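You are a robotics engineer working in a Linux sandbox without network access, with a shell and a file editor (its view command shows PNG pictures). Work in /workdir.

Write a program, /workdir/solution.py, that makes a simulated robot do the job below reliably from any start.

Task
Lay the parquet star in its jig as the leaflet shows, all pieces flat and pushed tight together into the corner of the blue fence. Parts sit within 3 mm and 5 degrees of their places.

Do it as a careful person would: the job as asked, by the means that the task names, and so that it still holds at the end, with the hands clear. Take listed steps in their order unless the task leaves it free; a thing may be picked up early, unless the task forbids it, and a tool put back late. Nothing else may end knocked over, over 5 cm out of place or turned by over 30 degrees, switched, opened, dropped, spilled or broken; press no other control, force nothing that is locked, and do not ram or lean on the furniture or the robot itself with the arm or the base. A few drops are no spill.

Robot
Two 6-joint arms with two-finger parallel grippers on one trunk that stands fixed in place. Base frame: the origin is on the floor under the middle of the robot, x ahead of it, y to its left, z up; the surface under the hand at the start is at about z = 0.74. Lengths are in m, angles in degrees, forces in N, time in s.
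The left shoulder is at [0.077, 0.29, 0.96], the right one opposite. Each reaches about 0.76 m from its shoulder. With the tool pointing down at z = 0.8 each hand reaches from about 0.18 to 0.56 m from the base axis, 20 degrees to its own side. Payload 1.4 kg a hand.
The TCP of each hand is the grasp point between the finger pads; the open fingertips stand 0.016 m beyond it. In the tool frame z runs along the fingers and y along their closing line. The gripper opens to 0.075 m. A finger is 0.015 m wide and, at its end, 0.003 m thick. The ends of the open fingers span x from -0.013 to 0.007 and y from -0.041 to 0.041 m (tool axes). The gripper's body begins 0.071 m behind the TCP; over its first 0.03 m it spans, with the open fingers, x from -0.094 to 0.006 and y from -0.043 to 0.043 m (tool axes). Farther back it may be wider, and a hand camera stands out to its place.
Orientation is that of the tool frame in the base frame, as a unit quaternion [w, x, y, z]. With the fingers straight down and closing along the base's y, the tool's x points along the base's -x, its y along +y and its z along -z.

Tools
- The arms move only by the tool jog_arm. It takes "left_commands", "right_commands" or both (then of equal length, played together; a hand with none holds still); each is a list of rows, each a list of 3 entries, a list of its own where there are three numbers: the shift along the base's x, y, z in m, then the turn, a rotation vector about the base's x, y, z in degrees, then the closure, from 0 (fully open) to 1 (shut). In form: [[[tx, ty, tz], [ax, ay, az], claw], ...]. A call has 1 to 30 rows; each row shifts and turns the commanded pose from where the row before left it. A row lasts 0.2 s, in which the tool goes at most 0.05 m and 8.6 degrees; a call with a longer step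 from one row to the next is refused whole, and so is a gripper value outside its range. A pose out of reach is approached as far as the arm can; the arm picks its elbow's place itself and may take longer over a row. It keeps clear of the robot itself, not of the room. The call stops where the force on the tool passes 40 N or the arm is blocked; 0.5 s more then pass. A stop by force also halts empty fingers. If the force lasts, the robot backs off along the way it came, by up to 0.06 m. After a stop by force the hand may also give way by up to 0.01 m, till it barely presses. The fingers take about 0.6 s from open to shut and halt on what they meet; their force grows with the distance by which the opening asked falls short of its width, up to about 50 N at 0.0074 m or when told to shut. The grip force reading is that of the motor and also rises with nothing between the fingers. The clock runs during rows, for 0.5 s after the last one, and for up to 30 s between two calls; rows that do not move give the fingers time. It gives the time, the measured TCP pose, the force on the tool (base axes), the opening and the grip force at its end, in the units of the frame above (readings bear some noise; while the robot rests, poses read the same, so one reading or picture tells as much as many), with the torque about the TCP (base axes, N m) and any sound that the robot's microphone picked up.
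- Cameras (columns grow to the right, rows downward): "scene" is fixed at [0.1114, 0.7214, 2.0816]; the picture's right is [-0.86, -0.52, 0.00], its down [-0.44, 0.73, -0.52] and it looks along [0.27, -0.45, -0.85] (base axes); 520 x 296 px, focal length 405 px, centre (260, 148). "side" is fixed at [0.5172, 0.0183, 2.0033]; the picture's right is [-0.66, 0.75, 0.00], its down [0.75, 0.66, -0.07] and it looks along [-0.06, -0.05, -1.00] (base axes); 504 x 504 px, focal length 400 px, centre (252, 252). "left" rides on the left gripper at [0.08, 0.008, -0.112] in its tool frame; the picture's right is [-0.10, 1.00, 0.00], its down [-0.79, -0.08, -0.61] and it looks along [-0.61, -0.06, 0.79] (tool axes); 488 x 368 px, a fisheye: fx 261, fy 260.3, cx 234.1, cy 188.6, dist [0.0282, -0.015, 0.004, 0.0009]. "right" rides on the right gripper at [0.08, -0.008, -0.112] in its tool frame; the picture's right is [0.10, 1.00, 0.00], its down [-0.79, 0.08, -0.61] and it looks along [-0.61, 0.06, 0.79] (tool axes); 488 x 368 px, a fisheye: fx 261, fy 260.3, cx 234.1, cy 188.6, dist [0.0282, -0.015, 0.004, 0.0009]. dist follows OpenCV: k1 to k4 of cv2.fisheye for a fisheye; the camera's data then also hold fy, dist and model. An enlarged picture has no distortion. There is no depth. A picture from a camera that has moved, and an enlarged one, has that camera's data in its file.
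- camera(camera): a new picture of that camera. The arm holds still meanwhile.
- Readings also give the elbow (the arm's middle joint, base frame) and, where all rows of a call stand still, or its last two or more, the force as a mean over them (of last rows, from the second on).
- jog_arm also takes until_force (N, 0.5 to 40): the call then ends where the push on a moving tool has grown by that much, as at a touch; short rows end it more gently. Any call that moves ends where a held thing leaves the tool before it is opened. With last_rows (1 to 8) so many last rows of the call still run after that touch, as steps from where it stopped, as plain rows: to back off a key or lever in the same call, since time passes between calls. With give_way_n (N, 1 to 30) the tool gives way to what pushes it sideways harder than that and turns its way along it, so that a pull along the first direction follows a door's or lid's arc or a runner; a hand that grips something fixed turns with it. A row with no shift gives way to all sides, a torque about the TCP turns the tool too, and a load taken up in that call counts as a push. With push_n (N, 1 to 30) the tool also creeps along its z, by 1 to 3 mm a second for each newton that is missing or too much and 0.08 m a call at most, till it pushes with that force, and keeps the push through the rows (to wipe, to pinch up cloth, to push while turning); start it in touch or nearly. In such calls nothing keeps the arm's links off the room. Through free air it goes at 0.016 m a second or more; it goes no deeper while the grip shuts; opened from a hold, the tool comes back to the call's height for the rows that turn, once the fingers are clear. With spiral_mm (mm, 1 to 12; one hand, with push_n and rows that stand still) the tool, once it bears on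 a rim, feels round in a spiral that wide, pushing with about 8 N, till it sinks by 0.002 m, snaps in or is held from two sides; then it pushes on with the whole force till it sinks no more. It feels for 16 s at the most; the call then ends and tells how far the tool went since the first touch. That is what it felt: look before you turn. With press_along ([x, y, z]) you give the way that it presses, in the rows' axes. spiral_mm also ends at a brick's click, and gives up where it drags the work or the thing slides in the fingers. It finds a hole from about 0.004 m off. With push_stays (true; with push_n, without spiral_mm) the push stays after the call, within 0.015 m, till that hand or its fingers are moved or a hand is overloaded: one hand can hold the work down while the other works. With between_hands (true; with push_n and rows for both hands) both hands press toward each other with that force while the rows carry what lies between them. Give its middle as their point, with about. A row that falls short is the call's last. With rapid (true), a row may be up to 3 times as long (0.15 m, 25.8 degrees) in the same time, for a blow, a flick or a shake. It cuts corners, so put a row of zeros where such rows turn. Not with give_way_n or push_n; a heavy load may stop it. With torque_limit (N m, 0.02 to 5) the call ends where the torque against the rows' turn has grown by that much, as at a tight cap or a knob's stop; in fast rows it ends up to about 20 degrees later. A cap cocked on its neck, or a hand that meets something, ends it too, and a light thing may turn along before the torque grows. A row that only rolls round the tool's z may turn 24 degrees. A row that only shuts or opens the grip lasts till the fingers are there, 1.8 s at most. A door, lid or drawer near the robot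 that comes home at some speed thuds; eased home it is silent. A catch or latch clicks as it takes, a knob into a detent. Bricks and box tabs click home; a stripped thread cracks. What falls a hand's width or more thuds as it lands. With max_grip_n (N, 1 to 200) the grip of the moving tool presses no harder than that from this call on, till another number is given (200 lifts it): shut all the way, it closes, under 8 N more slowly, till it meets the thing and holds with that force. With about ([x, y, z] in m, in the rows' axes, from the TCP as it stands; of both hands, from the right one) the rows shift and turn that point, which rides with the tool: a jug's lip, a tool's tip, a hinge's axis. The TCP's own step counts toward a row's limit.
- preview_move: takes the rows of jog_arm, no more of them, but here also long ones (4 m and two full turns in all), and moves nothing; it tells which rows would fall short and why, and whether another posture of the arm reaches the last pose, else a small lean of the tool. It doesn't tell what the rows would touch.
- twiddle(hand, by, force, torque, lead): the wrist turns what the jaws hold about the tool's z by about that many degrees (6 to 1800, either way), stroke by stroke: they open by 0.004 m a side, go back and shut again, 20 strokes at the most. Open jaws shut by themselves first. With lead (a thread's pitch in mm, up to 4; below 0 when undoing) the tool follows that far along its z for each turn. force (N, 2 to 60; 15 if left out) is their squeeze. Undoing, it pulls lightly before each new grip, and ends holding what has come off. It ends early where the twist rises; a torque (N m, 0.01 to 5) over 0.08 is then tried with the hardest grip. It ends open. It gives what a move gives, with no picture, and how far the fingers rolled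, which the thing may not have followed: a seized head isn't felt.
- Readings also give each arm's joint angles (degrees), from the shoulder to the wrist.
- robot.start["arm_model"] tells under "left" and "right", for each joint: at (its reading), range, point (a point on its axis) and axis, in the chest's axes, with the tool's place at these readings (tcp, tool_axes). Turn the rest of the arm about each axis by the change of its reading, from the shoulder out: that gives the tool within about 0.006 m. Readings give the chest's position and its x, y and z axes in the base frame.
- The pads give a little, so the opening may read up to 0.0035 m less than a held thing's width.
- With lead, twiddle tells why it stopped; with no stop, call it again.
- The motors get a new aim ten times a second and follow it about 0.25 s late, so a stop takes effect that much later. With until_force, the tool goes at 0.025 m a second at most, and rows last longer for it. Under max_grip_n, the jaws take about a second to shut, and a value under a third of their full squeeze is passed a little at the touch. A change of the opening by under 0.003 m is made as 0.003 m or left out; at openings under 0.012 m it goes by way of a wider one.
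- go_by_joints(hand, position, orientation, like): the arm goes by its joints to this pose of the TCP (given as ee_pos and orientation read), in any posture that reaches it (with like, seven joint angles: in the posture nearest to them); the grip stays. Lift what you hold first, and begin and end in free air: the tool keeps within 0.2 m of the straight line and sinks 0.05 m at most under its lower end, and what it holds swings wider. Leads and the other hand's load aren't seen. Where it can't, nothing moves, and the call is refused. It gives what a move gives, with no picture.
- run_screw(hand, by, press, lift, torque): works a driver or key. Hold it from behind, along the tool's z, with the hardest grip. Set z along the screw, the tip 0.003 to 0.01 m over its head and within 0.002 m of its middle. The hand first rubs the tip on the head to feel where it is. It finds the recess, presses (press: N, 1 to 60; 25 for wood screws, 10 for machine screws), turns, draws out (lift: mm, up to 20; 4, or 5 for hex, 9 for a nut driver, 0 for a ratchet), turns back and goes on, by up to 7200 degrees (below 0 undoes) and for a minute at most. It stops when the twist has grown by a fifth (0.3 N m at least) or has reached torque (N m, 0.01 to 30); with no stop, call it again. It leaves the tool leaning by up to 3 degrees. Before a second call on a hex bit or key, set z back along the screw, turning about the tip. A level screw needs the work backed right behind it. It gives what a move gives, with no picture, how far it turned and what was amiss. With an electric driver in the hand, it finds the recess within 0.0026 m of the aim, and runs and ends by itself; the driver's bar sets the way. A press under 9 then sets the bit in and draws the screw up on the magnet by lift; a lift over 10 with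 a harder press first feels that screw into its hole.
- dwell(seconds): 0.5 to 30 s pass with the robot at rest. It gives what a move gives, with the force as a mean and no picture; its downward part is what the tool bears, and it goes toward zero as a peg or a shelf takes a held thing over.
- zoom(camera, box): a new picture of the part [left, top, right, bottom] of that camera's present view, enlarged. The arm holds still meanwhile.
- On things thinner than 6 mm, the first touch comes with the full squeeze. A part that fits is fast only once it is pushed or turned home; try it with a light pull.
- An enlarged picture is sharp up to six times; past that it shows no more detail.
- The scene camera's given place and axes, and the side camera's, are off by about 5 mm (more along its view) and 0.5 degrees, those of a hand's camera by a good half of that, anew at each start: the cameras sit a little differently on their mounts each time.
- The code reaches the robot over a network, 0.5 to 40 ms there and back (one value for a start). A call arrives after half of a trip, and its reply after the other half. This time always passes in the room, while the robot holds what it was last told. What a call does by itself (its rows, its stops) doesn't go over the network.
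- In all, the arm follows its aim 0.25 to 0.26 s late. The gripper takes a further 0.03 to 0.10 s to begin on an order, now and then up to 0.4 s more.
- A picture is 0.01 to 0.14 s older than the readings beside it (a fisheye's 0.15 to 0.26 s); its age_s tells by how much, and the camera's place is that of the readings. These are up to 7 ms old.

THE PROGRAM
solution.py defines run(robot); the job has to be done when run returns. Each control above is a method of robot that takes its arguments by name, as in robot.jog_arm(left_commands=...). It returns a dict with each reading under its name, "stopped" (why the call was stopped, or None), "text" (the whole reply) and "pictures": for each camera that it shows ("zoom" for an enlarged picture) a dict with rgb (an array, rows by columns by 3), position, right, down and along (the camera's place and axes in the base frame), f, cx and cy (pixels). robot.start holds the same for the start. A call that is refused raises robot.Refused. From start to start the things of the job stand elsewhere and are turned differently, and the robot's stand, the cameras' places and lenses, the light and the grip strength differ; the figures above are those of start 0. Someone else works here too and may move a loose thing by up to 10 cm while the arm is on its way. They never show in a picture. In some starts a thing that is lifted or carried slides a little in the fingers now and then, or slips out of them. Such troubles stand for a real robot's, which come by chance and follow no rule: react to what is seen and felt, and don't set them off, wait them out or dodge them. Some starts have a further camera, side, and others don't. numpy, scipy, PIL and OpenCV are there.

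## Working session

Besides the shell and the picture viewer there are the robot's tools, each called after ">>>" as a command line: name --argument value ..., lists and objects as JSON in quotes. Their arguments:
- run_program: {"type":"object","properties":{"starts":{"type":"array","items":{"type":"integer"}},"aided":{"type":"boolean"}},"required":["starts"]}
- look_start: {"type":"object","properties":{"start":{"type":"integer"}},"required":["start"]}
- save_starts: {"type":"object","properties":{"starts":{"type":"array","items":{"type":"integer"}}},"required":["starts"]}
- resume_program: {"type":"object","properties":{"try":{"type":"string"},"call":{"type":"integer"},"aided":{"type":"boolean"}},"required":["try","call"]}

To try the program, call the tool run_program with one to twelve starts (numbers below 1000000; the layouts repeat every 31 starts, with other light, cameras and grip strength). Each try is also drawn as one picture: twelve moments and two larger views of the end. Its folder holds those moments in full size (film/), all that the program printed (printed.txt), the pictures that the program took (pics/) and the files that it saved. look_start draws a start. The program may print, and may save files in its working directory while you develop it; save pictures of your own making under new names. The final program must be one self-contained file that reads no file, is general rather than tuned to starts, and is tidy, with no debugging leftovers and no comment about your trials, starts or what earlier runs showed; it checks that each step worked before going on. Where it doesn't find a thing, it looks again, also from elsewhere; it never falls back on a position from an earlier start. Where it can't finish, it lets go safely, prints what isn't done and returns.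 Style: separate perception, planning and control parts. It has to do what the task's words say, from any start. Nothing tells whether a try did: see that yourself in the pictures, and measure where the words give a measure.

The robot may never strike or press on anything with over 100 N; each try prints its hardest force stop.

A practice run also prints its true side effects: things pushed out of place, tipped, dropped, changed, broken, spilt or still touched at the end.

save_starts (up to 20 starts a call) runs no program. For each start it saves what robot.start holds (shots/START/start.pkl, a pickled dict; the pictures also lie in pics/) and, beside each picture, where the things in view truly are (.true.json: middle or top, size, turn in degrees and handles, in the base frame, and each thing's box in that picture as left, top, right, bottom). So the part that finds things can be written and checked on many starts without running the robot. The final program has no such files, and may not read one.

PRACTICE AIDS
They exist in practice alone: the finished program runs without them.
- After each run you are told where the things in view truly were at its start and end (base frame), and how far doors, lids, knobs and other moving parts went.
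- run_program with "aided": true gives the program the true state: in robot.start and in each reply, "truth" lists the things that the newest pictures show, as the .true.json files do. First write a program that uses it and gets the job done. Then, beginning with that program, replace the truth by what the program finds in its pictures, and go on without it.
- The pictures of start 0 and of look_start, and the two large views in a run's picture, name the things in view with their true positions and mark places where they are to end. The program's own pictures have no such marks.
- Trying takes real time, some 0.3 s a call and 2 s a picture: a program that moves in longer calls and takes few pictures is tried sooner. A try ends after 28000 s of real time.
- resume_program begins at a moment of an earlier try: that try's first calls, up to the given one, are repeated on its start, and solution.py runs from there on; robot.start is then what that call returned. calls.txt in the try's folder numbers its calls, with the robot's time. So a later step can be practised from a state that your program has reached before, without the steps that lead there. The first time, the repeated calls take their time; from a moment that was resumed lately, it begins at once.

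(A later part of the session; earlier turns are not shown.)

```bash
cd /workdir; sed -n 300,560p src/d_world.py
```

```text
        things = self.nearby(view)
        vague = min((self.doubt(hand, thing)[:2].max() for thing in things), default=0) > 9 * MM
        fits = []
        for attempt in range(20 if vague else 5):
            self.covariance = covariance.copy()
            self.covariance[fleeting, fleeting] *= 25 if attempt and not vague else 1
            if attempt:
                self.state = self.rng.multivariate_normal(mean, self.covariance, method="eigh")
            if attempt > 9:
                self.state = max(fits, key=lambda fit: fit[0])[1] + 0.4 * (self.state - mean)
            view.camera = self.camera(hand, joints, self.state[self.arms[hand]])
            matches, self.state = self.match(hand, view, things), mean
            self.align(hand, view, joints, matches, (9, 7, 5, 4, 3, 2) if vague else (5, 4, 3, 2))
            verdicts = {thing: self.appraise(view, thing) for thing in things}
            weights = [share * (3 if thing is self.jig else 1) + 1e-6 for thing, (share, _) in verdicts.items()]
            quality = np.average([score for _, score in verdicts.values()], weights=weights) if things else 1
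            fits.append((quality + 0.03 * (attempt == 0), self.state, self.covariance, view.camera, verdicts))
            if quality > SURE_SCORE and not vague:
                break
        self.surprised = max(fits, key=lambda fit: fit[0]) is not fits[0]
        quality, self.state, self.covariance, view.camera, verdicts = max(fits, key=lambda fit: fit[0])
        if quality > FAIR_SCORE:
            return verdicts
        self.state, self.covariance, view.camera = mean, covariance, self.camera(hand, joints, mean[self.arms[hand]])
        return {thing: self.appraise(view, thing) for thing in things}

    def balance_colours(self, hand, view):
        """Shifts a view's colours so that the bare table is zero."""
        grid = np.stack(np.meshgrid(np.arange(0.27, 0.72, 0.008), np.arange(-0.6, 0.6, 0.008)), -1).reshape(-1, 2)
        for thing in self.things:
            grid = grid[outside(grid, placed(BOARD_OUTLINE, thing.pose) if thing is self.jig else thing.outline) > 0.02]
        local = view.local(raised(grid, TABLE))
        local = local[view.shows(local) & (length(local) < 0.55)]
        if len(local) > 250 or hand not in self.white:
            colours = view.sample(view.pixels(local))
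            greyest = colours[colours[:, 1:].sum(1) <= np.percentile(colours[:, 1:].sum(1), 60)]
            white = np.median(greyest, 0)
            self.white[hand] = 0.5 * (white + self.white.get(hand, white))
        view.colours = view.colours - self.white[hand]

    def search(self, view, shape, pose, level, reach, swing):
        """The best fit of a shape within reach and swing of a pose, if there is any."""
        margin = reach + shape.radius + 8 * MM
        plan = PlanView(view, pose[:2] - margin, pose[:2] + margin, level + shape.height)
        step = min(4 * DEG, 4 * MM / shape.radius)
        yaws = pose[2] + step * np.arange(-round(swing / step), round(swing / step) + 1)
        allowed = length(plan.grid - pose[:2]) < reach
        if reach > 40 * MM:
            allowed[::2] = allowed[:, ::2] = False
        return next(plan.best_poses(shape, allowed, yaws, lambda poses: 0.2 * (length(poses[:, :2] - pose[:2]) / reach) ** 2), None)

    def discover_jig(self, hand, view):
        pose = self.search(view, JIG, np.array([0.61, 0.1, 0]), TABLE, 0.22, 8 * DEG)
        if pose is None or appraise(view, JIG, inverse(view.camera) @ lying(refine_pose(view, JIG, pose, TABLE, []), TABLE), [])[1] < 0.3:
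            return False
        self.put_by(hand, self.add(JIG), pose, 2 * UNSURE)
        return True

    def apparent_shift(self, hand, thing):
        """How a thing seems to shift for a hand's camera with each of that arm's errors."""
        index = self.arms[hand]
        cameras = self.camera(hand, self.last_joints[hand], self.state[index] + 1e-6 * np.eye(len(index) + 1, len(index)))
        seen = flat_pose(cameras[-1] @ inverse(cameras) @ thing.frame)
        return wrap(seen[:-1] - seen[-1]).T / 1e-6

    def doubt(self, hand, thing):
        """The spread of a thing's pose as a hand's camera will see it."""
        index, slope = np.r_[self.arms[hand], thing.index], np.c_[self.apparent_shift(hand, thing), np.eye(3)]
        return np.sqrt(np.diag(slope @ self.covariance[np.ix_(index, index)] @ slope.T))

    def put_by(self, hand, thing, pose, spread):
        """Notes where a hand has seen or left a thing; the pose shares that arm's errors."""
        self.put(thing, pose, spread)
        slope = -self.apparent_shift(hand, thing)
        shared = slope @ self.covariance[self.arms[hand]]
        own = np.diag(spread**2) + shared[:, self.arms[hand]] @ slope.T
        self.covariance[thing.index], self.covariance[:, thing.index] = shared, shared.T
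        self.covariance[np.ix_(thing.index, thing.index)] = own

    def nearby(self, view):
        """The things that are near enough to a view's camera, and in its picture, to be measured."""
        cores = {thing: view.local(apply(thing.frame, raised(thing.shape.core, thing.shape.height))) for thing in self.things}
        return [thing for thing, core in cores.items() if length(core).min() < 0.48 and view.shows(core).mean() > 0.25]

    def match(self, hand, view, things):
        """For each of these things, the pose near the expected one at which it shows."""
        matches = {}
        for thing in things:
            spread = self.doubt(hand, thing)
            pose = self.search(view, thing.shape, thing.pose, thing.level, min(4 * MM + 3 * spread[:2].max(), 0.08),
                               min(2 * DEG + 2.5 * spread[2], 30 * DEG))
            if pose is not None:
                matches[thing] = pose
        return matches

    def align(self, hand, view, joints, matches, reaches):
        """The Kalman update, from the edges of the matched things."""
        if not matches:
            return
        arm, things = self.arms[hand], list(matches)
        index = np.concatenate([arm] + [thing.index for thing in things])
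        levels, shapes = [thing.level for thing in things], [thing.shape for thing in things]

        def model(state):
            poses = state[..., len(arm):].reshape(state.shape[:-1] + (-1, 3))
            return inverse(self.camera(hand, joints, state[..., :len(arm)]))[..., None, :, :] @ lying(poses, levels)

        mean, covariance = self.state[index], self.covariance[np.ix_(index, index)]
        guide = inverse(view.camera) @ lying(list(matches.values()), levels)
        edges = Edges.visible(view, shapes, guide)
        rough, _ = fit_edges(view, edges, model, mean, covariance, (60, 30, 12), guide=guide)
        state, narrowed = fit_edges(view, Edges.visible(view, shapes, model(rough)), model, mean, covariance, reaches, rough)
        gain = np.linalg.solve(covariance, self.covariance[index]).T
        self.state = self.state + gain @ (state - mean)
        self.covariance = self.covariance - gain @ (covariance - narrowed) @ gain.T
        self.covariance = (self.covariance + self.covariance.T) / 2
        view.camera = self.camera(hand, joints, self.state[arm])

    def judge(self, hand, view, verdicts):
        """Notes which things the view bears out, follows those that have shifted, drops those gone."""
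        for thing, (share, score) in verdicts.items():
            ends_unsure = thing.shape is STRIP and thing.level == TABLE
            if thing is not self.jig and share > 0.5 and (ends_unsure or score < max(SURE_SCORE, thing.score - 0.15)):
                score = self.follow(hand, view, thing, score)
            if thing is not self.jig and not self.can_lie(thing):
                thing.present = False
            elif share > 0.3 and score > FAIR_SCORE:
                thing.sighted(score)
            elif share > 0.6 and thing is not self.jig:
                sight = view.camera[:3, 3] - thing.frame[:3, 3]
                plain_view = length(sight) < 0.36 and sight[2] > 0.72 * length(sight)
                doubtful = thing.sightings < 2
                thing.misses += (1 if plain_view else 0.4 * doubtful) * (1 if score < 0.3 or doubtful else 0.5)
                thing.present = thing.misses < 1

    def drop_doubles(self):
        """Where two pieces seem to lie in one place, there is only the one that was known first or shows better."""
        for older, newer in itertools.combinations(self.pieces, 2):
            if older.present and newer.present and length(older.pose[:2] - newer.pose[:2]) < 0.1 and gap(older.outline, newer.outline) < -18 * MM:
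                if older.shape is newer.shape and older.seen_at >= newer.seen_at:
                    newer.present = False
                elif older.seen_at == newer.seen_at == self.pictures:
                    min(older, newer, key=lambda piece: piece.score).present = False

    def follow(self, hand, view, piece, score):
        """Moves a piece to a pose close by that fits the view clearly better; gives its score."""
        pose = self.search(view, piece.shape, piece.pose, piece.level, 16 * MM, 20 * DEG)
        if pose is not None:
            solids = self.solids(view, but=piece)
            fit = fit_piece if piece.level == TABLE or piece.sightings < 5 else refine_pose
            pose = fit(view, piece.shape, pose, piece.level, solids)
            share, better = appraise(view, piece.shape, inverse(view.camera) @ lying(pose, piece.level), solids)
            if share > 0.4 and better > max(score + 0.08, FAIR_SCORE + 0.05):
                self.put_by(hand, piece, pose, UNSURE / 4)
                return better
        return score

    def discover_pieces(self, hand, view):
        """Searches the part of the view that no known thing explains for pieces."""
        eye, board = view.camera[:2, 3], placed(BOARD_OUTLINE, self.jig.pose)
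        low, high = np.maximum(eye - 0.36, TABLE_AREA[0]), np.minimum(eye + 0.36, TABLE_AREA[1])
        for level in (TABLE, BOARD):
            if level == BOARD:
                low, high = np.maximum(low, board.min(0) - 0.04), np.minimum(high, board.max(0) + 0.04)
            if (high - low).min() < 0.06:
                continue
            plan = PlanView(view, low, high, level + THICKNESS)
            free = (outside(plan.grid, board) < 0) == (level == BOARD)
            sight = view.camera[:3, 3] - raised(plan.grid, level + THICKNESS)
            free &= length(sight) < np.minimum(0.45, sight[..., 2] / np.sin(LEAST_ELEVATION))
            for piece in self.pieces:
                if piece.present:
                    free &= outside(plan.grid, piece.outline) > 2 * MM
            for shape in PIECE_SHAPES:
                self.discover(hand, view, plan, free, shape, level)

    def find_stray(self, view, piece, centre, reach):
        """The frame of a piece near centre that stands, leans or lies on others, if the view shows
        that clearly better than one that lies flat."""
        shape, margin = piece.shape, reach + piece.shape.radius + 0.03
        plan = PlanView(view, centre - margin, centre + margin, BOARD + THICKNESS / 2)
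        heights, colour = self.ground(plan.grid, piece), likeness(plan.colours, shape, SHADE) * plan.seen
        for other in self.pieces:
            if other.present and other is not piece and other.seen_at == self.pictures:
                colour[outside(plan.grid, plan.shadow(other.top)) < 0] *= 0.3
        merit = plan.read(cv2.GaussianBlur(colour, (0, 0), 3), plan.shadow(raised(plan.grid, heights + 12 * MM)))[..., 0]
        merit[::2] = merit[:, ::2] = merit[length(plan.grid - centre) > reach] = 0
        merit[outside(plan.grid, self.leaflet.outline(self.jig)) < 0] = 0
        places = plan.grid[merit > max(0.4, np.partition(merit.ravel(), -300)[-300])]
        yaws = np.arange(0, 2 * np.pi, min(8 * DEG, 6 * MM / shape.radius))
        poses = np.c_[np.repeat(places, len(yaws), 0), np.tile(yaws, len(places))]
        best, solids = {True: (0, None), False: (0, None)}, self.solids(view, but=piece)
        for stance in stances(shape) if len(places) else ():
            frames = resting_frames(shape, stance, poses, lambda points: plan.read(heights, points)[..., 0])
            rates = plan.rate_tilted(shape, frames, np.where(plan.seen, colour, 0.4))
            for flat in (True, False):
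                for index in itertools.islice(distinct(poses, np.where(lies_flat(frames) == flat, rates, 0)), 5):
                    at = refine_frame(view, shape, frames[index], solids)
                    share, score = appraise(view, shape, inverse(view.camera) @ at, solids, SHADE)
                    best[flat] = max(best[flat], (score * (share > 0.6), at), key=lambda fit: fit[0])
        if piece.present and piece.seen_at == self.pictures:
            best[True] = max(best[True], (piece.score, None), key=lambda fit: fit[0])
        return best[False][1] if best[False][0] > max(SURE_SCORE, best[True][0] + 0.1) else None

    def taken(self, level):
        """The outlines within which no further piece can lie at this level."""
        fixed = [BOARD_OUTLINE] if level == TABLE else FENCES
        return [placed(part, self.jig.pose) for part in fixed] + [piece.outline for piece in self.pieces if piece.present]

    def discover(self, hand, view, plan, free, shape, level):
        places = plan.likely_places(shape, free)
        if not places.any():
            return
        yaws, taken = np.arange(0, shape.period, min(6 * DEG, 6 * MM / shape.radius)), self.taken(level)
        candidates = []
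        for pose in itertools.islice(plan.best_poses(
                shape, places, yaws, lambda poses: least_gap(placed(shape.outline, poses), taken) < -12 * MM), 8):
            pose = fit_piece(view, shape, pose, level, self.solids(view))
            share, score = appraise(view, shape, inverse(view.camera) @ lying(pose, level), self.solids(view))
            if share > 0.7 and score > SURE_SCORE and (level == BOARD or self.on_table(view, shape, pose)):
                candidates.append((score, pose))
        for score, pose in sorted(candidates, key=lambda candidate: -candidate[0]):
            if least_gap(placed(shape.outline, pose), self.taken(level)) > -7 * MM and self.may_turn_up(shape, pose):
                piece = self.identify(shape, pose)
                self.put_by(hand, piece, pose, UNSURE / 3)
                piece.sighted(score)

    def may_turn_up(self, shape, pose):
        """Whether a piece of this shape is missing, or may have been moved to pose from close by."""
        kin = [piece for piece in self.pieces if piece.shape is shape and piece.present and piece.sightings > 1]
        return len(kin) < PIECES_PER_SHAPE or any(
            piece.level == TABLE and piece.seen_at < self.pictures and length(piece.pose[:2] - pose[:2]) < 0.13 for piece in kin)

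    def on_table(self, view, shape, pose):
        """Whether the ground that shows round a pose is mostly the table's."""
        ring = view.local(raised(placed(along(closed(inset(shape.outline, -12 * MM)), 8 * MM)[0], pose), TABLE))
        ring = ring[view.shows(ring, self.solids(view) + [shape.planes @ inverse(lying(pose, TABLE)) @ view.camera])]
        if len(ring) < 8:
            return True
        colours = view.sample(view.pixels(ring))
        return np.mean((colours[:, 0] > -0.55) & (length(colours[:, 1:]) < 0.35)) > 0.62

    def identify(self, shape, pose):
        """The piece that has turned up at pose: the nearest that was lost or is unsure, or else a new one."""
        def astray(piece):
            spread = np.sqrt(self.covariance[piece.index[:2], piece.index[:2]].max())
            return not piece.present or (piece.seen_at < self.pictures and length(piece.pose[:2] - pose[:2]) < 4.5 * spread)

        kin = [piece for piece in self.pieces if piece.shape is shape and not piece.in_hand and astray(piece)]
        return min(kin, key=lambda piece: length(piece.pose[:2] - pose[:2])) if kin else self.add(shape)
```

>>> resume_program --try "034_start118" --call 617

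```text
start 118: the program ran to its end; ended at 2085 s after 191 calls; force stops 0; side effects: none; picture: runs/035_start118/film.png
truly, at the start (base frame, m): maple diamond middle [0.312, 0.198, 0.749], turned -114.0 degrees; walnut diamond middle [0.28, -0.256, 0.749], turned 142.0 degrees; maple diamond middle [0.424, 0.477, 0.749], turned 111.0 degrees; walnut diamond middle [0.386, -0.28, 0.749], turned -87.0 degrees; maple diamond middle [0.358, -0.406, 0.749], turned -161.0 degrees; walnut diamond middle [0.326, 0.338, 0.749], turned -20.0 degrees; maple diamond middle [0.552, -0.547, 0.749], turned 11.0 degrees; walnut diamond middle [0.772, 0.271, 0.749], turned 66.0 degrees; oak square middle [0.413, 0.157, 0.749], turned 87.0 degrees; cherry triangle middle [0.441, 0.308, 0.749], turned -103.0 degrees; ash border strip middle [0.548, 0.235, 0.749], turned -78.0 degrees; oak square middle [0.706, -0.35, 0.749], turned 170.0 degrees; cherry triangle middle [0.471, -0.459, 0.749], turned -177.0 degrees; ash border strip middle [0.578, -0.369, 0.749], turned -89.0 degrees; oak square middle [0.311, 0.46, 0.749], turned -87.0 degrees; cherry triangle middle [0.651, 0.433, 0.749], turned -137.0 degrees
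truly, at the end (base frame, m): maple diamond middle [0.491, -0.095, 0.761], turned 112.0 degrees; walnut diamond middle [0.518, -0.068, 0.761], turned 157.0 degrees; maple diamond middle [0.452, -0.002, 0.761], turned 113.0 degrees; walnut diamond middle [0.491, -0.002, 0.761], turned -112.0 degrees; maple diamond middle [0.518, -0.029, 0.761], turned -158.0 degrees; walnut diamond middle [0.425, -0.029, 0.761], turned -22.0 degrees; maple diamond middle [0.425, -0.068, 0.761], turned 22.0 degrees; walnut diamond middle [0.452, -0.096, 0.761], turned -113.0 degrees; oak square middle [0.537, 0.017, 0.761], turned -180.0 degrees; cherry triangle middle [0.471, 0.025, 0.761], turned -180.0 degrees; ash border strip middle [0.471, 0.058, 0.761], turned 180.0 degrees; oak square middle [0.405, -0.114, 0.761], turned -91.0 degrees; cherry triangle middle [0.397, -0.049, 0.761], turned -91.0 degrees; ash border strip middle [0.578, -0.049, 0.761], turned 90.0 degrees; oak square middle [0.405, 0.017, 0.761], turned 90.0 degrees; cherry triangle middle [0.545, -0.049, 0.761], turned 90.0 degrees
DONE {'seek': 4, 'rake': 3, 'push': 15, 'carry': 1} cpu 99 max err 1.8
```

```bash
cd /workdir; ls runs/035_start118 | head -30; cut -c1-220 runs/035_start118/log.txt | head -120
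```

```text
1.jpg
10.jpg
11.jpg
12.jpg
13.jpg
14.jpg
15.jpg
16.jpg
17.jpg
18.jpg
19.jpg
2.jpg
20.jpg
21.jpg
22.jpg
23.jpg
24.jpg
25.jpg
26.jpg
27.jpg
28.jpg
29.jpg
3.jpg
30.jpg
31.jpg
32.jpg
33.jpg
34.jpg
35.jpg
36.jpg
   0 ===== A
   0 SEEK r10 (598,-300,-76)
   1       pic 1 r tip [ 0.48 -1.18 -1.22] seen 18 0.76 J0.57 
   5       STRAY r10 (590,-322,z15 n0.01)
   7       pic 2 r tip [-0.43 -0.81  0.7 ] seen 0 0.00  
   9       STRAY r10 (589,-315,z14 n-0.01)
   9 RAKE right r10 (619,-308,767 h-61 t36 r0) by [-44. -11.] cost 2.9
  11     lower True [0.3  2.   4.23] F [-0.3 -0.5  1.7]
  12     stroke lag [ 2.13  2.18 -0.78] F [ 5.9  1.5 -1.4]
  13    raked True
  13    sought False (554,-324,-76)
  13 SEEK r10 (554,-324,-76)
  15       pic 3 r tip [ 0.84  1.75 -0.34] seen 6 0.85  
  21       pic 4 r tip [0.57 0.12 0.06] seen 7 0.85  
  24       STRAY r10 (556,-318,z14 n0.00)
  28       pic 5 r tip [-0.65 -0.97  0.01] seen 2 0.56  
  29       STRAY r10 (559,-326,z15 n-0.02)
  30 RAKE right r10 (584,-311,763 h-62 t18 r0) by [-39. -23.] cost 2.5
  32     lower True [0.09 1.86 3.73] F [-0.1  0.   1.3]
  34     stroke lag [1.73 0.77 0.26] F [ 6.   0.4 -0.8]
  35    raked True
  35    sought False (528,-344,-59)
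  35 SEEK r10 (528,-344,-59)
  38       pic 6 r tip [ 0.01  0.95 -0.71] seen 10 0.89  
  44       pic 7 r tip [-0.3   0.65 -0.1 ] seen 17 0.88 J0.72 
  51       pic 8 r tip [ 0.31 -1.34  0.43] seen 16 0.90 J0.71 
  54       STRAY r10 (554,-368,z13 n0.11)
  57       pic 9 r tip [-0.03  0.21  0.5 ] seen 3 0.70  
  59       STRAY r10 (533,-351,z14 n-0.03)
  59 RAKE right r10 (526,-358,766 h-45 t18 r0) by [32. 32.] cost 2.4
  61     lower True [0.24 0.86 3.12] F [0.7 0.1 1.3]
  63     stroke lag [ 0.8  -0.23  2.16] F [-6.1  0.1  0. ]
  63    raked True
  63    sought False (558,-325,-45)
  63 SEEK r10 (558,-325,-45)
  66       pic 10 r tip [ 0.09  0.19 -0.82] seen 18 0.80  FOUND r10(563,-326,131)
  69    sought True (563,-326,131)
  78       pic 11 l tip [1.77 0.17 0.36] seen 20 0.84 J0.62 
  80 PUSH left t14 (384,-47,-91) (351,-3,759 h1 t10 r0) open 59 by [  9. -18.] gain 0.5 expect (384,-47,-90)
  83     lower True [-0.81  1.09  1.2 ] F [-0.2  1.1  1.1]
  84     stroke lag [ 0.55 -0.53  0.34] F [-3.2  3.7  1.1]
  86       pic 12 l tip [0.98 0.74 0.41] seen 17 0.89  
  86    pushed (384,-46,-91) miss [-0.33  0.2 ] -0.3 | D8(-1.8,0.3,-0.4) T4(-1.2,1.4,-0.4) C(-0.5,-0.4,-0.7)
  95       pic 13 r tip [ 0.9  -1.01  0.71] seen 19 0.91 J0.90 
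  97 PUSH right t14 (384,-46,-91) (343,-14,758 h3 t-7 r0) open 44 by [  9. -18.] gain 1.0 expect (385,-47,-90)
  99     lower True [ 0.46 -1.65  2.16] F [-4.1 -3.9  0.7]
 100     stroke lag [-0.85  1.9   0.64] F [3.6 4.4 0.2]
 102       pic 14 r tip [-1.53  2.56 -0.41] seen 18 0.93  
 102    pushed (385,-48,-91) miss [ 0.26 -0.53] -0.3 | C(-0.5,-0.6,-0.5)
 102 ===== B
 102 ===== S1
 102 ===== T1
 102 ===== T2
 102 ===== D1
 102 ===== D2
 102 ===== D4
 102 ===== D3
 102 ===== S2
 102 ===== S3
 102 ===== D6
 102 ===== D5
 102 ===== D8
 102 ===== D7
 102 ===== S4
 102 ===== T3
 102 ===== T4
 102 ===== C
 102 ===== D
 107       pic 15 r tip [-0.06 -1.    0.5 ] seen 7 0.66  
 110 CARRY right r10 (563,-325,131) (562,-324,746 h-49 t12 r0) open 46 -> (-243,-127,-90) final cost 1.8
 113     lower True [-0.24  0.13  4.02] F [-0.9 -0.2  1.5]
 113     picked True 26.7
 119       pic 16 r tip [ 0.04 -1.36  0.57] seen 17 0.89  held 0.92 [-0.02 -0.01  0.02] -0.2
 119     lower True [ 1.12 -0.53  2.4 ] F [ 0.2 -0.3  1.1]
 123       pic 17 r tip [-0.13  2.85 -0.98] seen 10 0.91  
 123    carried True off [1.5  0.36] 0.3
 133       pic 18 l tip [ 1.43  0.68 -0.5 ] seen 13 0.90  
 135 PUSH left r10 (345,-53,-90) (322,-88,758 h-89 t7 r0) open 0 by [20. 32.] gain 11.9 expect (358,-48,-90)
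 137     lower True [-0.31  0.92  1.09] F [-3.3  5.7  1.2]
 138     stroke lag [-2.53  1.76 -2.46] F [ 2.7 -4.3 -0.4]
 141       pic 19 l tip [-1.21 -1.4  -0.25] seen 14 0.89  
 141    pushed (356,-50,-90) miss [-1.93 -1.76] -0.1 | C(-0.4,-1.1,-0.1) D(-2.5,-2.2,-0.0)
 150       pic 20 r tip [ 0.86 -2.21  0.06] seen 12 0.93 J0.79 
 152 PUSH right r10 (356,-50,-90) (316,-148,759 h-0 t-10 r0) open 56 by [13. 13.] gain 1.9 expect (358,-48,-90)
 156     lower True [ 0.75 -0.55  2.12] F [-1.3 -1.3  1.3]
 157     stroke lag [-3.53 -5.26  3.21] F [-4.3 -3.2  2.6]
 160       pic 21 r tip [ 1.23  0.71 -0.1 ] seen 15 0.95  
 160    pushed (357,-48,-90) miss [-0.34  0.35] 0.7 | C(-0.6,-1.5,0.3) D(-1.1,-0.2,0.6)
 162 PUSH right r2 (464,-156,-0) (364,-191,759 h86 t10 r0) open 56 by [10. 17.] gain 0.6 expect (464,-156,-0)
 165     lower True [ 0.34 -0.79  4.1 ] F [ 0.3 -0.2  0.8]
 166     stroke lag [-1.91 -3.85  3.47] F [-4.  -3.1  3.2]
 168       pic 22 r tip [-0.71 -0.22  0.21] seen 15 0.88  
 170    pushed (463,-156,-0) miss [-1.19 -0.88] 0.3 | S2(0.1,-1.1,0.1) C(-1.5,-1.3,0.3) D(-1.6,-0.6,0.1)
 171 PUSH right r2 (463,-156,-0) (451,-187,759 h90 t14 r0) open 75 by [12. 11.] gain 1.3 expect (464,-155,-0)
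 174     lower True [ 0.68 -0.89  2.31] F [-0.8  0.2  2.1]
 175     stroke lag [-2.1  -2.44  2.94] F [-4.3 -2.4  0.7]
 178       pic 23 r tip [0.4  1.02 0.02] seen 14 0.90  
 179    pushed (463,-156,-0) miss [-0.73 -0.73] 0.3 | C(-1.6,-1.0,0.3) D(-1.8,-0.4,0.1)
 180 PUSH right r2 (463,-156,-0) (327,-179,759 h-51 t-9 r0) open 16 by [18.  3.] gain 1.3 expect (464,-156,-0)
 185     lower True [ 1.19 -0.81  2.49] F [ 0.  -0.5  1.4]
 185     stroke lag [-8.14 -1.86  4.01] F [-5.4 -0.8  1.2]
 190       pic 24 r tip [-0.45 -0.29 -0.19] seen 15 0.89  
 191    pushed (464,-156,-0) miss [-0.   -0.04] 0.0 | T3(0.8,-0.7,-0.5) C(-0.4,-1.0,0.0) D(-1.7,-0.6,0.3)
 200       pic 25 l tip [ 1.22  1.22 -0.12] seen 14 0.87  
 202 PUSH left r10 (357,-48,-90) (341,-179,761 h-41 t34 r0) open 0 by [ 6. 13.] gain 1.0 expect (357,-47,-90)
 204     lower True [-1.52 -0.19  0.3 ] F [1.2 0.2 2.6]
 205     stroke lag [-3.03 -1.11 -1.9 ] F [ 0.7 -5.9 -1.4]
 207       pic 26 l tip [-1.27 -0.5  -0.28] seen 14 0.88  
 207    pushed (357,-47,-90) miss [0.3  0.05] 0.4 | T3(0.7,-0.9,-0.3) C(-1.0,-1.5,0.5) D(-1.1,-0.2,0.6)
 217       pic 27 r tip [ 1.26  0.05 -0.04] seen 12 0.91  
 219 PUSH right r2 (464,-156,0) (496,-185,758 h-90 t8 r0) open 75 by [ 6. 13.] gain 1.2 expect (464,-155,-0)
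 224     lower True [-0.29 -0.88  2.48] F [-3.7 -0.3  0.4]
 224     stroke lag [-0.65 -4.18  2.9 ] F [-5.2 -2.6  0.2]
 226       pic 28 r tip [-1.81  2.36 -2.09] seen 7 0.88  
 226    pushed (465,-155,-0) miss [ 0.16 -0.32] -0.2 | D(-1.8,-0.4,0.2)
 231       pic 29 l tip [-0.86  0.29  0.19] seen 17 0.88 J0.79 
 236       pic 30 r tip [ 0.93 -2.29  1.86] seen 14 0.91 J0.90 
 242       pic 31 l tip [ 0.53  0.28 -0.84] seen 20 0.86 J0.74 
 248       pic 32 r tip [-0.43 -0.14 -0.01] seen 19 0.91 J0.93 
 248 REVIEW A(0.1,-1.0,0.0) C(-1.1,-1.1,0.1) D(-2.1,-1.1,0.1)
```

View /workdir/runs/035_start118/film.png

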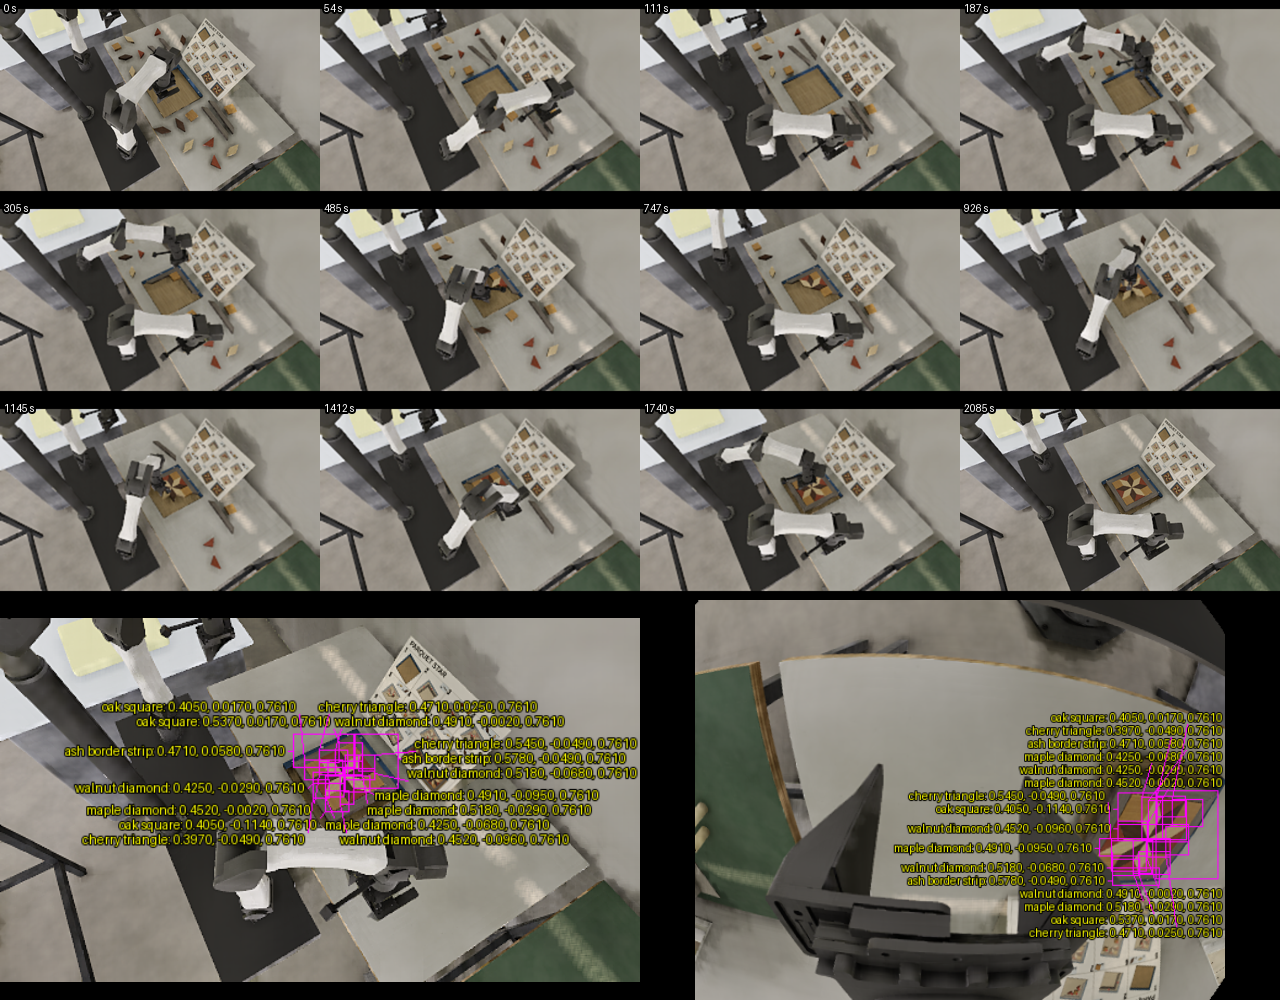

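```bash
cd /workdir; cat src/e_slide.py; sed -n 1,290p src/f_plan.py
```

```text
from d_world import *

# ======================================================================================
# Planning: how pieces slide when the fingertips push them
# ======================================================================================

SLIDE_STEP = 2 * MM
WOOD_FRICTION, FINGER_FRICTION = 0.5, 0.35
FRICTION_RADIUS = 0.78
FINGER_MOBILITY = 0.3
LONGEST_STRETCH = 5 * MM


def contacts(first, second):
    """For pairs of quadrilaterals: their gap, the normal toward the second, and the two points
    at which they meet first, with the gaps there."""
    rows = np.arange(len(first))
    both = np.stack([first, second], 1)
    across = normals(both)
    apart = ((across @ both[:, ::-1].swapaxes(-1, -2)).min(-1) - (across * both).sum(-1)).reshape(-1, 8)
    side, face = np.divmod(apart.argmax(1), 4)
    normal, start = across[rows, side, face], both[rows, side, face]
    facing = (across[rows, 1 - side] * normal[:, None]).sum(-1).argmin(1)
    ends = both[rows[:, None], 1 - side[:, None], (facing[:, None] + (0, 1)) % 4]
    span = length(both[rows, side, (face + 1) % 4] - start)[:, None]
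    run = cross(normal[:, None], ends - start[:, None])
    kept = np.clip(run, 0, span)
    share = (kept - run[:, :1]) / np.minimum(run[:, 1:] - run[:, :1], -1e-9)
    points = ends[:, :1] + np.clip(share, 0, 1)[..., None] * (ends[:, 1:] - ends[:, :1])
    gaps = ((points - start[:, None]) * normal[:, None]).sum(-1) + (abs(share - 0.5) > 0.502)
    return apart.max(1), normal * (1 - 2 * side)[:, None], points, gaps


def contact_forces(jacobian, mobility, slack, friction, forces, rounds=40):
    """Normal and frictional forces that keep the contacts from closing further."""
    response = (jacobian.multiply(mobility) @ jacobian.T).tocsr()
    rate = 1 / (abs(response) @ np.ones(len(slack)) + 1e-9)
    ahead, count = forces, len(friction)
    for _ in range(rounds):
        new = ahead - rate * (response @ ahead + slack)
        new[:count] = np.maximum(new[:count], 0)
        new[count:] = np.clip(new[count:], -friction * new[:count], friction * new[:count])
        ahead, forces = new + 0.8 * (new - forces), new
    return forces


def slide(shapes, poses, walls, prints, ways, steps, grippiness=1.0, parting=0.0):
    """Simulates pushes side by side and gives the poses as (push, step, piece, pose).

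    Each push moves a pair of finger prints, held by a spring, along its way. Overlaps at the start
    are kept unless they are less than `parting`.
    """
    pushes, count = len(ways), len(shapes)
    outlines = np.array([shape.outline for shape in shapes] + list(walls))
    local = np.concatenate([np.broadcast_to(outlines, (pushes,) + outlines.shape), prints], 1)
    bodies = count + 2
    owner = np.r_[np.arange(count), [count] * len(walls), count + 1, count + 1].astype(int)
    state = np.tile(np.vstack([poses, np.zeros((2, 3))]), (pushes, 1, 1))
    mobility = [SQUARE.area / shape.area * np.array([1, 1, (FRICTION_RADIUS * shape.radius) ** -2]) for shape in shapes]
    mobility = np.tile(np.r_[np.ravel(mobility), 0, 0, 0, FINGER_MOBILITY, FINGER_MOBILITY, 0], pushes)
    radii = np.array([shape.radius for shape in shapes] + [0, 0])
    first, second = np.array([(i, j) for i, j in itertools.combinations(range(len(owner)), 2)
                              if owner[i] != owner[j]]).T
    by_finger = owner[second] == count + 1
    friction = np.where(by_finger, FINGER_FRICTION, WOOD_FRICTION) * np.broadcast_to(grippiness, pushes)[:, None]
    resting = placed(local[0], state[0, owner])
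    at_rest = np.where(by_finger, 0, gap(resting[first], resting[second]))
    apart, overlap = np.tile(at_rest, (pushes, 1)), at_rest * (at_rest < -parting)
    awake = np.tile((np.arange(bodies) == count + 1) | (parting > 0), (pushes, 1))
    forces = np.zeros((2, pushes, len(first), 2))
    history = [state[:, :count]]
    for step in range(1, steps + 1):
        push, pair = np.nonzero((apart < 2 * SLIDE_STEP) & (awake[:, owner[first]] | awake[:, owner[second]]))
        corners = [placed(local[push, part[pair]], state[push, owner[part[pair]]]) for part in (first, second)]
        apart[push, pair], normal, points, gaps = contacts(*corners)
        row, end = np.nonzero(gaps < 2 * SLIDE_STEP)
        push, pair = push[row], pair[row]
        meeting = owner[np.c_[first[pair], second[pair]]]
        levers = points[row, end, None] - state[push[:, None], meeting, :2]
        axes = np.stack([normal[row], normal[row, ::-1] * (-1, 1)])[:, :, None] * np.array([[-1], [1]])
        entries = np.concatenate([axes, cross(levers, axes)[..., None]], -1)
        columns = np.broadcast_to(3 * (bodies * push[:, None] + meeting)[..., None] + np.arange(3), entries.shape)
        jacobian = sparse.csr_matrix((entries.ravel(), columns.ravel(), np.arange(0, entries.size + 1, 6)),
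                                     shape=(2 * len(row), state.size))
        move = np.zeros_like(state)
        stretch = step * SLIDE_STEP * ways - state[:, -1, :2]
        move[:, -1, :2] = stretch * np.minimum(1, LONGEST_STRETCH / length(stretch))[:, None]
        slack = jacobian @ move.ravel() + np.r_[gaps[row, end] - overlap[pair], np.zeros(len(row))]
        found = contact_forces(jacobian, mobility, slack, friction[push, pair], forces[:, push, pair, end].ravel())
        forces[:] = 0
        forces[:, push, pair, end] = found.reshape(2, -1)
        move += (mobility * (jacobian.T @ found)).reshape(state.shape)
        state = state + move
        swept = length(move[..., :2]) + abs(move[..., 2]) * radii
        awake |= swept > 0.02 * MM
        apart -= swept[:, owner[first]] + swept[:, owner[second]]
        history.append(state[:, :count])
    return np.stack(history, 1)


def part_overlaps(world):
    """Shifts the estimates of pieces on the board that reach a little into each other or the fence."""
    pieces = [piece for piece in world.pieces if piece.present and piece.level == BOARD]
    if pieces:
        fences, no_fingers = [placed(fence, world.jig.pose) for fence in FENCES], np.array([[box(8, 9, 8, 9)] * 2])
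        poses = slide([piece.shape for piece in pieces], [piece.pose for piece in pieces], fences,
                      no_fingers, np.array([(1.0, 0)]), 3, grippiness=0, parting=3 * MM)[0, -1]
        for piece, pose in zip(pieces, poses):
            world.loosen(piece, pose - piece.pose)
            world.state[piece.index] = pose
from e_slide import *

# ======================================================================================
# Planning: free room, ways through the air and viewpoints
# ======================================================================================

CRUISE = BOARD + THICKNESS + 15 * MM
FINGER_HEIGHT = 4.5 * MM
LEAST_JOINT_ROOM = 1 * DEG


class Room:
    """What the hands have to keep clear of."""

    def __init__(self, world, but=None):
        self.world = world
        self.pieces = [piece for piece in world.pieces if piece.present and piece is not but]
        self.board = placed(BOARD_OUTLINE, world.jig.pose)
        self.fences = [placed(fence, world.jig.pose) for fence in FENCES]
        self.prisms = world.prisms(but)
        self.leaflet = world.leaflet.planes(world.jig)

    def walls(self, level):
        """The fixed things that stop a piece sliding at this level."""
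        return self.fences if level == BOARD else [self.board, self.world.leaflet.outline(self.world.jig)]

    def piece_gap(self, shape, poses, level):
        others = [piece.outline for piece in self.pieces if piece.level + THICKNESS > level]
        return least_gap(placed(shape.outline, poses), self.walls(level) + others)

    def finger_gap(self, postures, openings):
        gaps = np.full(postures.shape[:-1], np.inf)
        for level in {top for _, top in self.prisms}:
            prints, low = finger_prints(postures, openings, level + 2.5 * MM)
            apart = np.full(low.shape, np.inf)
            apart[low] = least_gap(prints[low], [outline for outline, top in self.prisms if top == level])
            gaps = np.minimum(gaps, apart.min(-1))
        return gaps

    def leaflet_gap(self, points):
        return (points @ self.leaflet[:, :3].T + self.leaflet[:, 3]).max(-1)

    def body_gap(self, postures, openings=MAX_OPENING):
        """The room between the gripper, but for its fingertips, and anything else."""
        tools = tool_frame(postures)
        points, fingers = apply(tools, BODY_POINTS), apply(tools[..., None, :, :], finger_corners(openings)[..., 0, :, :])
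        gaps = np.minimum(points[..., 2] - TABLE, self.leaflet_gap(points))
        low = points[..., 2] < CRUISE
        points, apart = points[low], gaps[low]
        for outline, top in self.prisms:
            apart = np.minimum(apart, np.maximum(outside(points[:, :2], outline) - 6 * MM, points[:, 2] - top))
        gaps[low] = apart
        return np.minimum(gaps.min(-1), self.leaflet_gap(fingers).min((-1, -2)))

    def joint_room(self, hand, postures):
        return arm_room(hand, self.world.joints_for(hand, tool_frame(postures))) - LEAST_JOINT_ROOM

    def working_room(self, hand, postures, level):
        """The joint room at postures on a level and straight above them, where the hand comes from."""
        return np.minimum(self.joint_room(hand, postures), self.joint_room(hand, shifted(postures, (0, 0, CRUISE - level))))

    def misgiving(self, postures):
        """A cost for postures like those at which a hand has failed before."""
        costs = np.zeros(postures.shape[:-1])
        for failed in self.world.mishaps:
            costs += 3 * np.exp(-(length(postures[..., :3] - failed[:3]) / (10 * MM)) ** 2
                                - (length(wrap(postures[..., 3:] - failed[3:])) / (15 * DEG)) ** 2)
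        return costs


def shifted(postures, by):
    by = np.asarray(by, float)
    return postures + np.pad(by, [(0, 0)] * (by.ndim - 1) + [(0, 6 - by.shape[-1])])


def cruising(postures, load=None):
    """The postures, raised as far as is needed to pass over the pieces."""
    points = np.vstack([HULL_POINTS, load.corners]) if load else HULL_POINTS
    lowest = apply(tool_frame(postures), points)[..., 2].min(-1)
    return shifted(postures, np.multiply.outer(np.maximum(CRUISE - lowest, 0), (0, 0, 1)))


def line(start, goal, stride):
    """Postures, one for each row, that lead straight to the goal with a gentle start and end."""
    change = np.r_[goal[:3] - start[:3], wrap(goal[3:] - start[3:])]
    time = np.linspace(0, 1, 3 + int(max(length(change[:3]) / stride, abs(change[3:]).max() / (3 * DEG))))[1:]
    return start + np.outer(time**2 * (3 - 2 * time), change)


def route(world, hand, start, goal, load=None):
    """Postures, one for each row, that swing a hand smoothly about its shoulder to the goal."""
    middle = shoulder(hand)[:2]
    ends = np.array([start, goal])
    azimuths = bearing(ends[:, :2] - middle)
    ends[:, :2], ends[:, 3] = np.c_[azimuths, length(ends[:, :2] - middle)], wrap(ends[:, 3] - azimuths)
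    span = (abs(ends[1] - ends[0]) / DEG * (1.5, 2.5, 2.5, 0.6, 1, 0.6)).max()
    room, options = Room(world) if world.jig else None, []
    for tuck in (0, 0.02, 0.05, 0.1, 0.16):
        time = np.linspace(0, 1, 3 + int(max(1.4 * np.sqrt(span), span / 3.5) + 40 * tuck))[1:]
        share = time**3 * (10 - 15 * time + 6 * time**2)
        path = ends[0] + np.outer(share, ends[1] - ends[0])
        radii = path[:, 1] - tuck * np.sin(np.pi * share)
        path[:, 3], path[:, :2] = path[:, 3] + path[:, 0], middle + radii[:, None] * direction(path[:, 0])
        path = cruising(path, load)
        if room is None:
            return path
        points = apply(tool_frame(path[:-1]), np.vstack([HULL_POINTS, load.corners]) if load else HULL_POINTS)
        fault = max(3 * MM - room.leaflet_gap(points).min(), 0) + 0.1 * max(-room.joint_room(hand, path[:-1]).min() - 3 * DEG, 0)
        if fault == 0:
            return path
        options.append((fault, path))
    return min(options, key=lambda option: option[0])[1]


def viewpoint(world, hand, corners, near, shunned=(), distance=0.19):
    """A posture, not far from `near` and unlike those shunned, that sees these points steeply from above."""
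    room = Room(world)
    points = np.vstack([corners.mean(0), corners])
    azimuth = bearing(points[0, :2] - shoulder(hand)[:2])
    headings = np.r_[azimuth + np.arange(-60, 61, 20) * DEG, near[3]]
    heading, tilt, beyond, height = np.array(list(itertools.product(
        headings, np.arange(-10, 41, 10) * DEG, np.arange(-0.16, 0.09, 0.02), (0.05, 0.08, 0.12, 0.17)))).T
    postures = posture(points[0] + raised(beyond[:, None] * direction(heading), height), heading, tilt)
    cameras = tool_frame(postures) @ world.mounts[hand]
    sight, local = points[0] - cameras[:, :3, 3], apply(inverse(cameras), points)
    slant = np.arccos(-sight[:, 2] / length(sight))
    aside, above = np.moveaxis(np.arcsin(local[..., :2] / length(local)[..., None]) * (1, -1) / DEG, -1, 0)
    cut_off = np.maximum(np.maximum(abs(above - 22) - 14, abs(aside) - 44), 0)
    cost = ((slant / (25 * DEG)) ** 2 + ((length(sight) - distance) / 0.08) ** 2 + ((above[:, 0] - 20) / 7) ** 2
            + np.minimum(cut_off / 5, 1.5).sum(1)
            + length(postures[:, :3] - near[:3]) / 0.15 + abs(wrap(heading - near[3])) / (60 * DEG))
    for other in shunned:
        cost += 4 * np.exp(-(length(postures[:, :3] - other[:3]) / 0.06) ** 2 - (wrap(heading - other[3]) / (30 * DEG)) ** 2)
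    cost += 1e3 * np.maximum(8 * DEG - room.joint_room(hand, postures), 0)
    best = np.argsort(cost)[:200]
    return postures[best[np.argmin(cost[best] + 1e4 * np.maximum(15 * MM - room.body_gap(postures[best]), 0))]]


# ======================================================================================
# Planning: gripping a piece and putting it down
# ======================================================================================

TILTS = np.array([-15, 0, 12, 24, 35, 45]) * DEG
TILT_COSTS = np.array([0.35, 0.05, 0, 0.1, 0.4, 1.4])
GRIP_WIDTH = {MAPLE: SLANT, WALNUT: SLANT, SQUARE: SIDE, TRIANGLE: SLANT, STRIP: BORDER}
RELEASE = 2.5 * MM
PUT_DOWN_OFFSETS = np.array([0, 3, 6, 9, 12, 15, 19, 24, 30, 38, 48, 60, 75, 95, 120]) * MM
SECOND_CARRY = 4.0


def grip_table(headings, shifts=(0,), middle=(0, 0)):
    """Rows of (x, y, heading, cost) in a piece's frame; a shift moves the grip along its heading."""
    return np.array([(*(middle + shift * MM * direction(heading * DEG)), heading * DEG, (shift / 22) ** 2)
                     for heading in headings for shift in shifts])


GRIPS = {MAPLE: grip_table((22.5, -22.5, 157.5, -157.5)), WALNUT: grip_table((22.5, -22.5, 157.5, -157.5)),
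         SQUARE: grip_table((0, 90, 180, -90), (0, -14)), TRIANGLE: grip_table((0, 180), middle=(0, SLANT / 6)),
         STRIP: grip_table((0, 180), (0, -18, 18, -36))}


@dataclass
class Carry:
    """Grip a piece at one posture and put it down at a pose in the jig's frame."""
    hand: str
    piece: Thing
    posture: np.ndarray
    opening: float
    goal: np.ndarray
    final: bool
    cost: float


def grip_postures(shape, poses, level):
    """The postures that grip a piece lying at these poses, as (pose, grip, tilt, posture)."""
    headings = (poses[:, None, 2] + GRIPS[shape][:, 2])[..., None]
    lead = (9 * MM * TILTS - 3 * MM)[:, None] * direction(headings)
    heights = level + FINGER_HEIGHT + 6 * MM * abs(np.sin(TILTS))
    return posture(raised(placed(GRIPS[shape][:, :2], poses)[:, :, None] + lead, heights), headings, TILTS)


def grip_costs(room, shape, poses, level, margin, clearance=0.5 * MM):
    """The cost of having the fingers, this far off, round a piece, as (pose, hand, grip, tilt)."""
    postures = grip_postures(shape, poses, level)
    spare = np.stack([room.working_room(hand, postures, level) for hand in HANDS], 1)
    usable = (spare > 0).any(1)
    gaps = np.full(usable.shape, -1.0)
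    gaps[usable] = room.finger_gap(postures[usable], GRIP_WIDTH[shape] + 2 * margin)
    usable &= gaps > clearance
    usable[usable] = room.body_gap(postures[usable], GRIP_WIDTH[shape] + 2 * margin) > 3 * MM
    costs = 2 * np.exp(-np.maximum(gaps - clearance, 0) / (2 * MM)) + room.misgiving(postures)
    costs = costs[:, None] + np.exp(-np.maximum(spare, 0) / (6 * DEG))
    return np.where(usable[:, None] & (spare > 0), costs, np.inf)


def alike(shape, poses):
    """The poses, with those in which the piece looks the same, as (turn, pose, xy and yaw)."""
    return poses + np.multiply.outer(np.arange(0, 6, shape.period), (0, 0, 1))[:, None]


def put_down_choices(room, shape, target):
    """For each (hand, grip, tilt) the best pose from which the piece can slide to target, and its cost."""
    jig = room.world.jig.pose
    offsets = -np.array([(u, v, 0) for u, v in itertools.product(PUT_DOWN_OFFSETS, repeat=2)])
    way = compose(jig, target + np.linspace(1, 0, 10)[:, None, None] * offsets)
    gaps = room.piece_gap(shape, way, BOARD)
    usable = (gaps[0] > 2 * MM) & (gaps.min(0) > min(gaps[-1, 0], 0) - MM) & (outside(way[0, :, :2], room.board) < -16 * MM)
    if not usable.any():
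        return None, np.full((len(HANDS), len(GRIPS[shape]), len(TILTS)), np.inf)
    costs = length(offsets) / (14 * MM) + 3 * np.exp(-np.maximum(gaps[0], 0) / (2.5 * MM))
    costs = costs[usable, None, None, None] + grip_costs(room, shape, way[0, usable], BOARD, RELEASE)
    return (target + offsets[usable])[costs.argmin(0)], costs.min(0)


def resting_places(room, shape, rng, count=160):
    """Poses, among the pieces' first places or on the board, at which one has room all round."""
    area = room.world.work_area
    poses = rng.uniform((*area.min(0), -np.pi), (*area.max(0), np.pi), (8000, 3))
    poses = poses[(length(poses[:, :2] - (0.2, 0)) < 0.42) & (outside(poses[:, :2], area) < -shape.radius / 3)]
    on_board = outside(placed(shape.outline, poses), room.board).max(1) < 0.4 * shape.radius - 15 * MM
    for level, among in ((BOARD, poses[on_board]), (TABLE, poses[~on_board])):
        yield level, among[room.piece_gap(shape, among, level) > 15 * MM][:count]


def plan_carry(world, piece, target, rng, hands=tuple(HANDS), clearance=2.5 * MM):
    """The cheapest way to bring a piece near its target, if need be by way of a resting place.

    With no target, the piece is only taken off the board.
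    """
    room, shape = Room(world, but=piece), piece.shape
    poses = alike(shape, piece.pose)[:, 0]
    handling = GRIPS[shape][:, 3, None] + TILT_COSTS
    picks = grip_costs(room, shape, poses, piece.level, 3 * MM, clearance) + handling
    picks[:, [hand not in hands for hand in HANDS]] = np.inf
    if np.isinf(picks).all():
        return None
    options = []
    if target is not None:
        goals, puts = put_down_choices(room, shape, target)
        if goals is None:
            return None
        costs = picks + puts
        choice = np.unravel_index(costs.argmin(), costs.shape)
        options.append((costs[choice], choice, goals[choice[1:]], True))
    if target is None or options[0][0] > (puts + handling).min() + SECOND_CARRY:
        for level, places in resting_places(room, shape, rng):
            if not len(places) or (target is None and level == BOARD):
                continue
            places = alike(shape, places)
            there = grip_costs(room, shape, places.reshape(-1, 3), level, 6 * MM).reshape(places.shape[:2] + picks.shape[1:])
            onward = 0 if target is None else (there + handling + puts).min((0, 2, 3, 4))
            onward = onward + SECOND_CARRY + length(places[0, :, :2] - (0.35, 0)) / 0.3
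            costs = picks[None] + (there[0] + onward[:, None, None, None])[:, None]
            place, *choice = np.unravel_index(costs.argmin(), costs.shape)
            options.append((costs.min(), choice, relative(world.jig.pose, places[0, place]), False))
    cost, (turned, hand, grip, tilt), goal, final = min(options, key=lambda option: option[0], default=(np.inf, [0] * 4, 0, 0))
    if np.isinf(cost):
        return None
    at = grip_postures(shape, poses, piece.level)[turned, grip, tilt]
    margin = 3 * MM + np.clip(room.finger_gap(at[None], GRIP_WIDTH[shape] + 6 * MM)[0] / 2 - MM, 0, 6 * MM)
    goal = goal - (0, 0, turned * shape.period)
    return Carry(list(HANDS)[hand], piece, at, min(GRIP_WIDTH[shape] + 2 * margin, MAX_OPENING), goal, final, cost)


def holding(load, pose, level):
    """The posture at which a load lies at this pose."""
    return upright_posture(lying(pose, level) @ inverse(load.grasp)) * (1, 1, 1, 1, 1, 0)


# ======================================================================================
# Planning: pushes, chosen by trying many in the simulation
# ======================================================================================

PIECE, HAND, WAY, SIDEWAYS, HEADING, TILT, ROLL, OPENING, RUN_UP = range(9)
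LEAST_GAIN = 0.4
DRAG_SLACK, TIPPING_LEAD = 7 * MM, 12 * MM
DRAG_TILTS = np.array([48, 56, 62]) * DEG
PUSH_JIGGLE = np.array([0, 0, 7 * DEG, 3 * MM, 4 * DEG, 2 * DEG, 0, 0, 0.5 * MM])


@dataclass
class Push:
    """Lower the fingertips at a posture and move them level; `outcome` holds the poses expected.

    In a drag they press on the piece's top."""
    hand: str
    piece: Thing
    posture: np.ndarray
    opening: float
    stroke: np.ndarray
```

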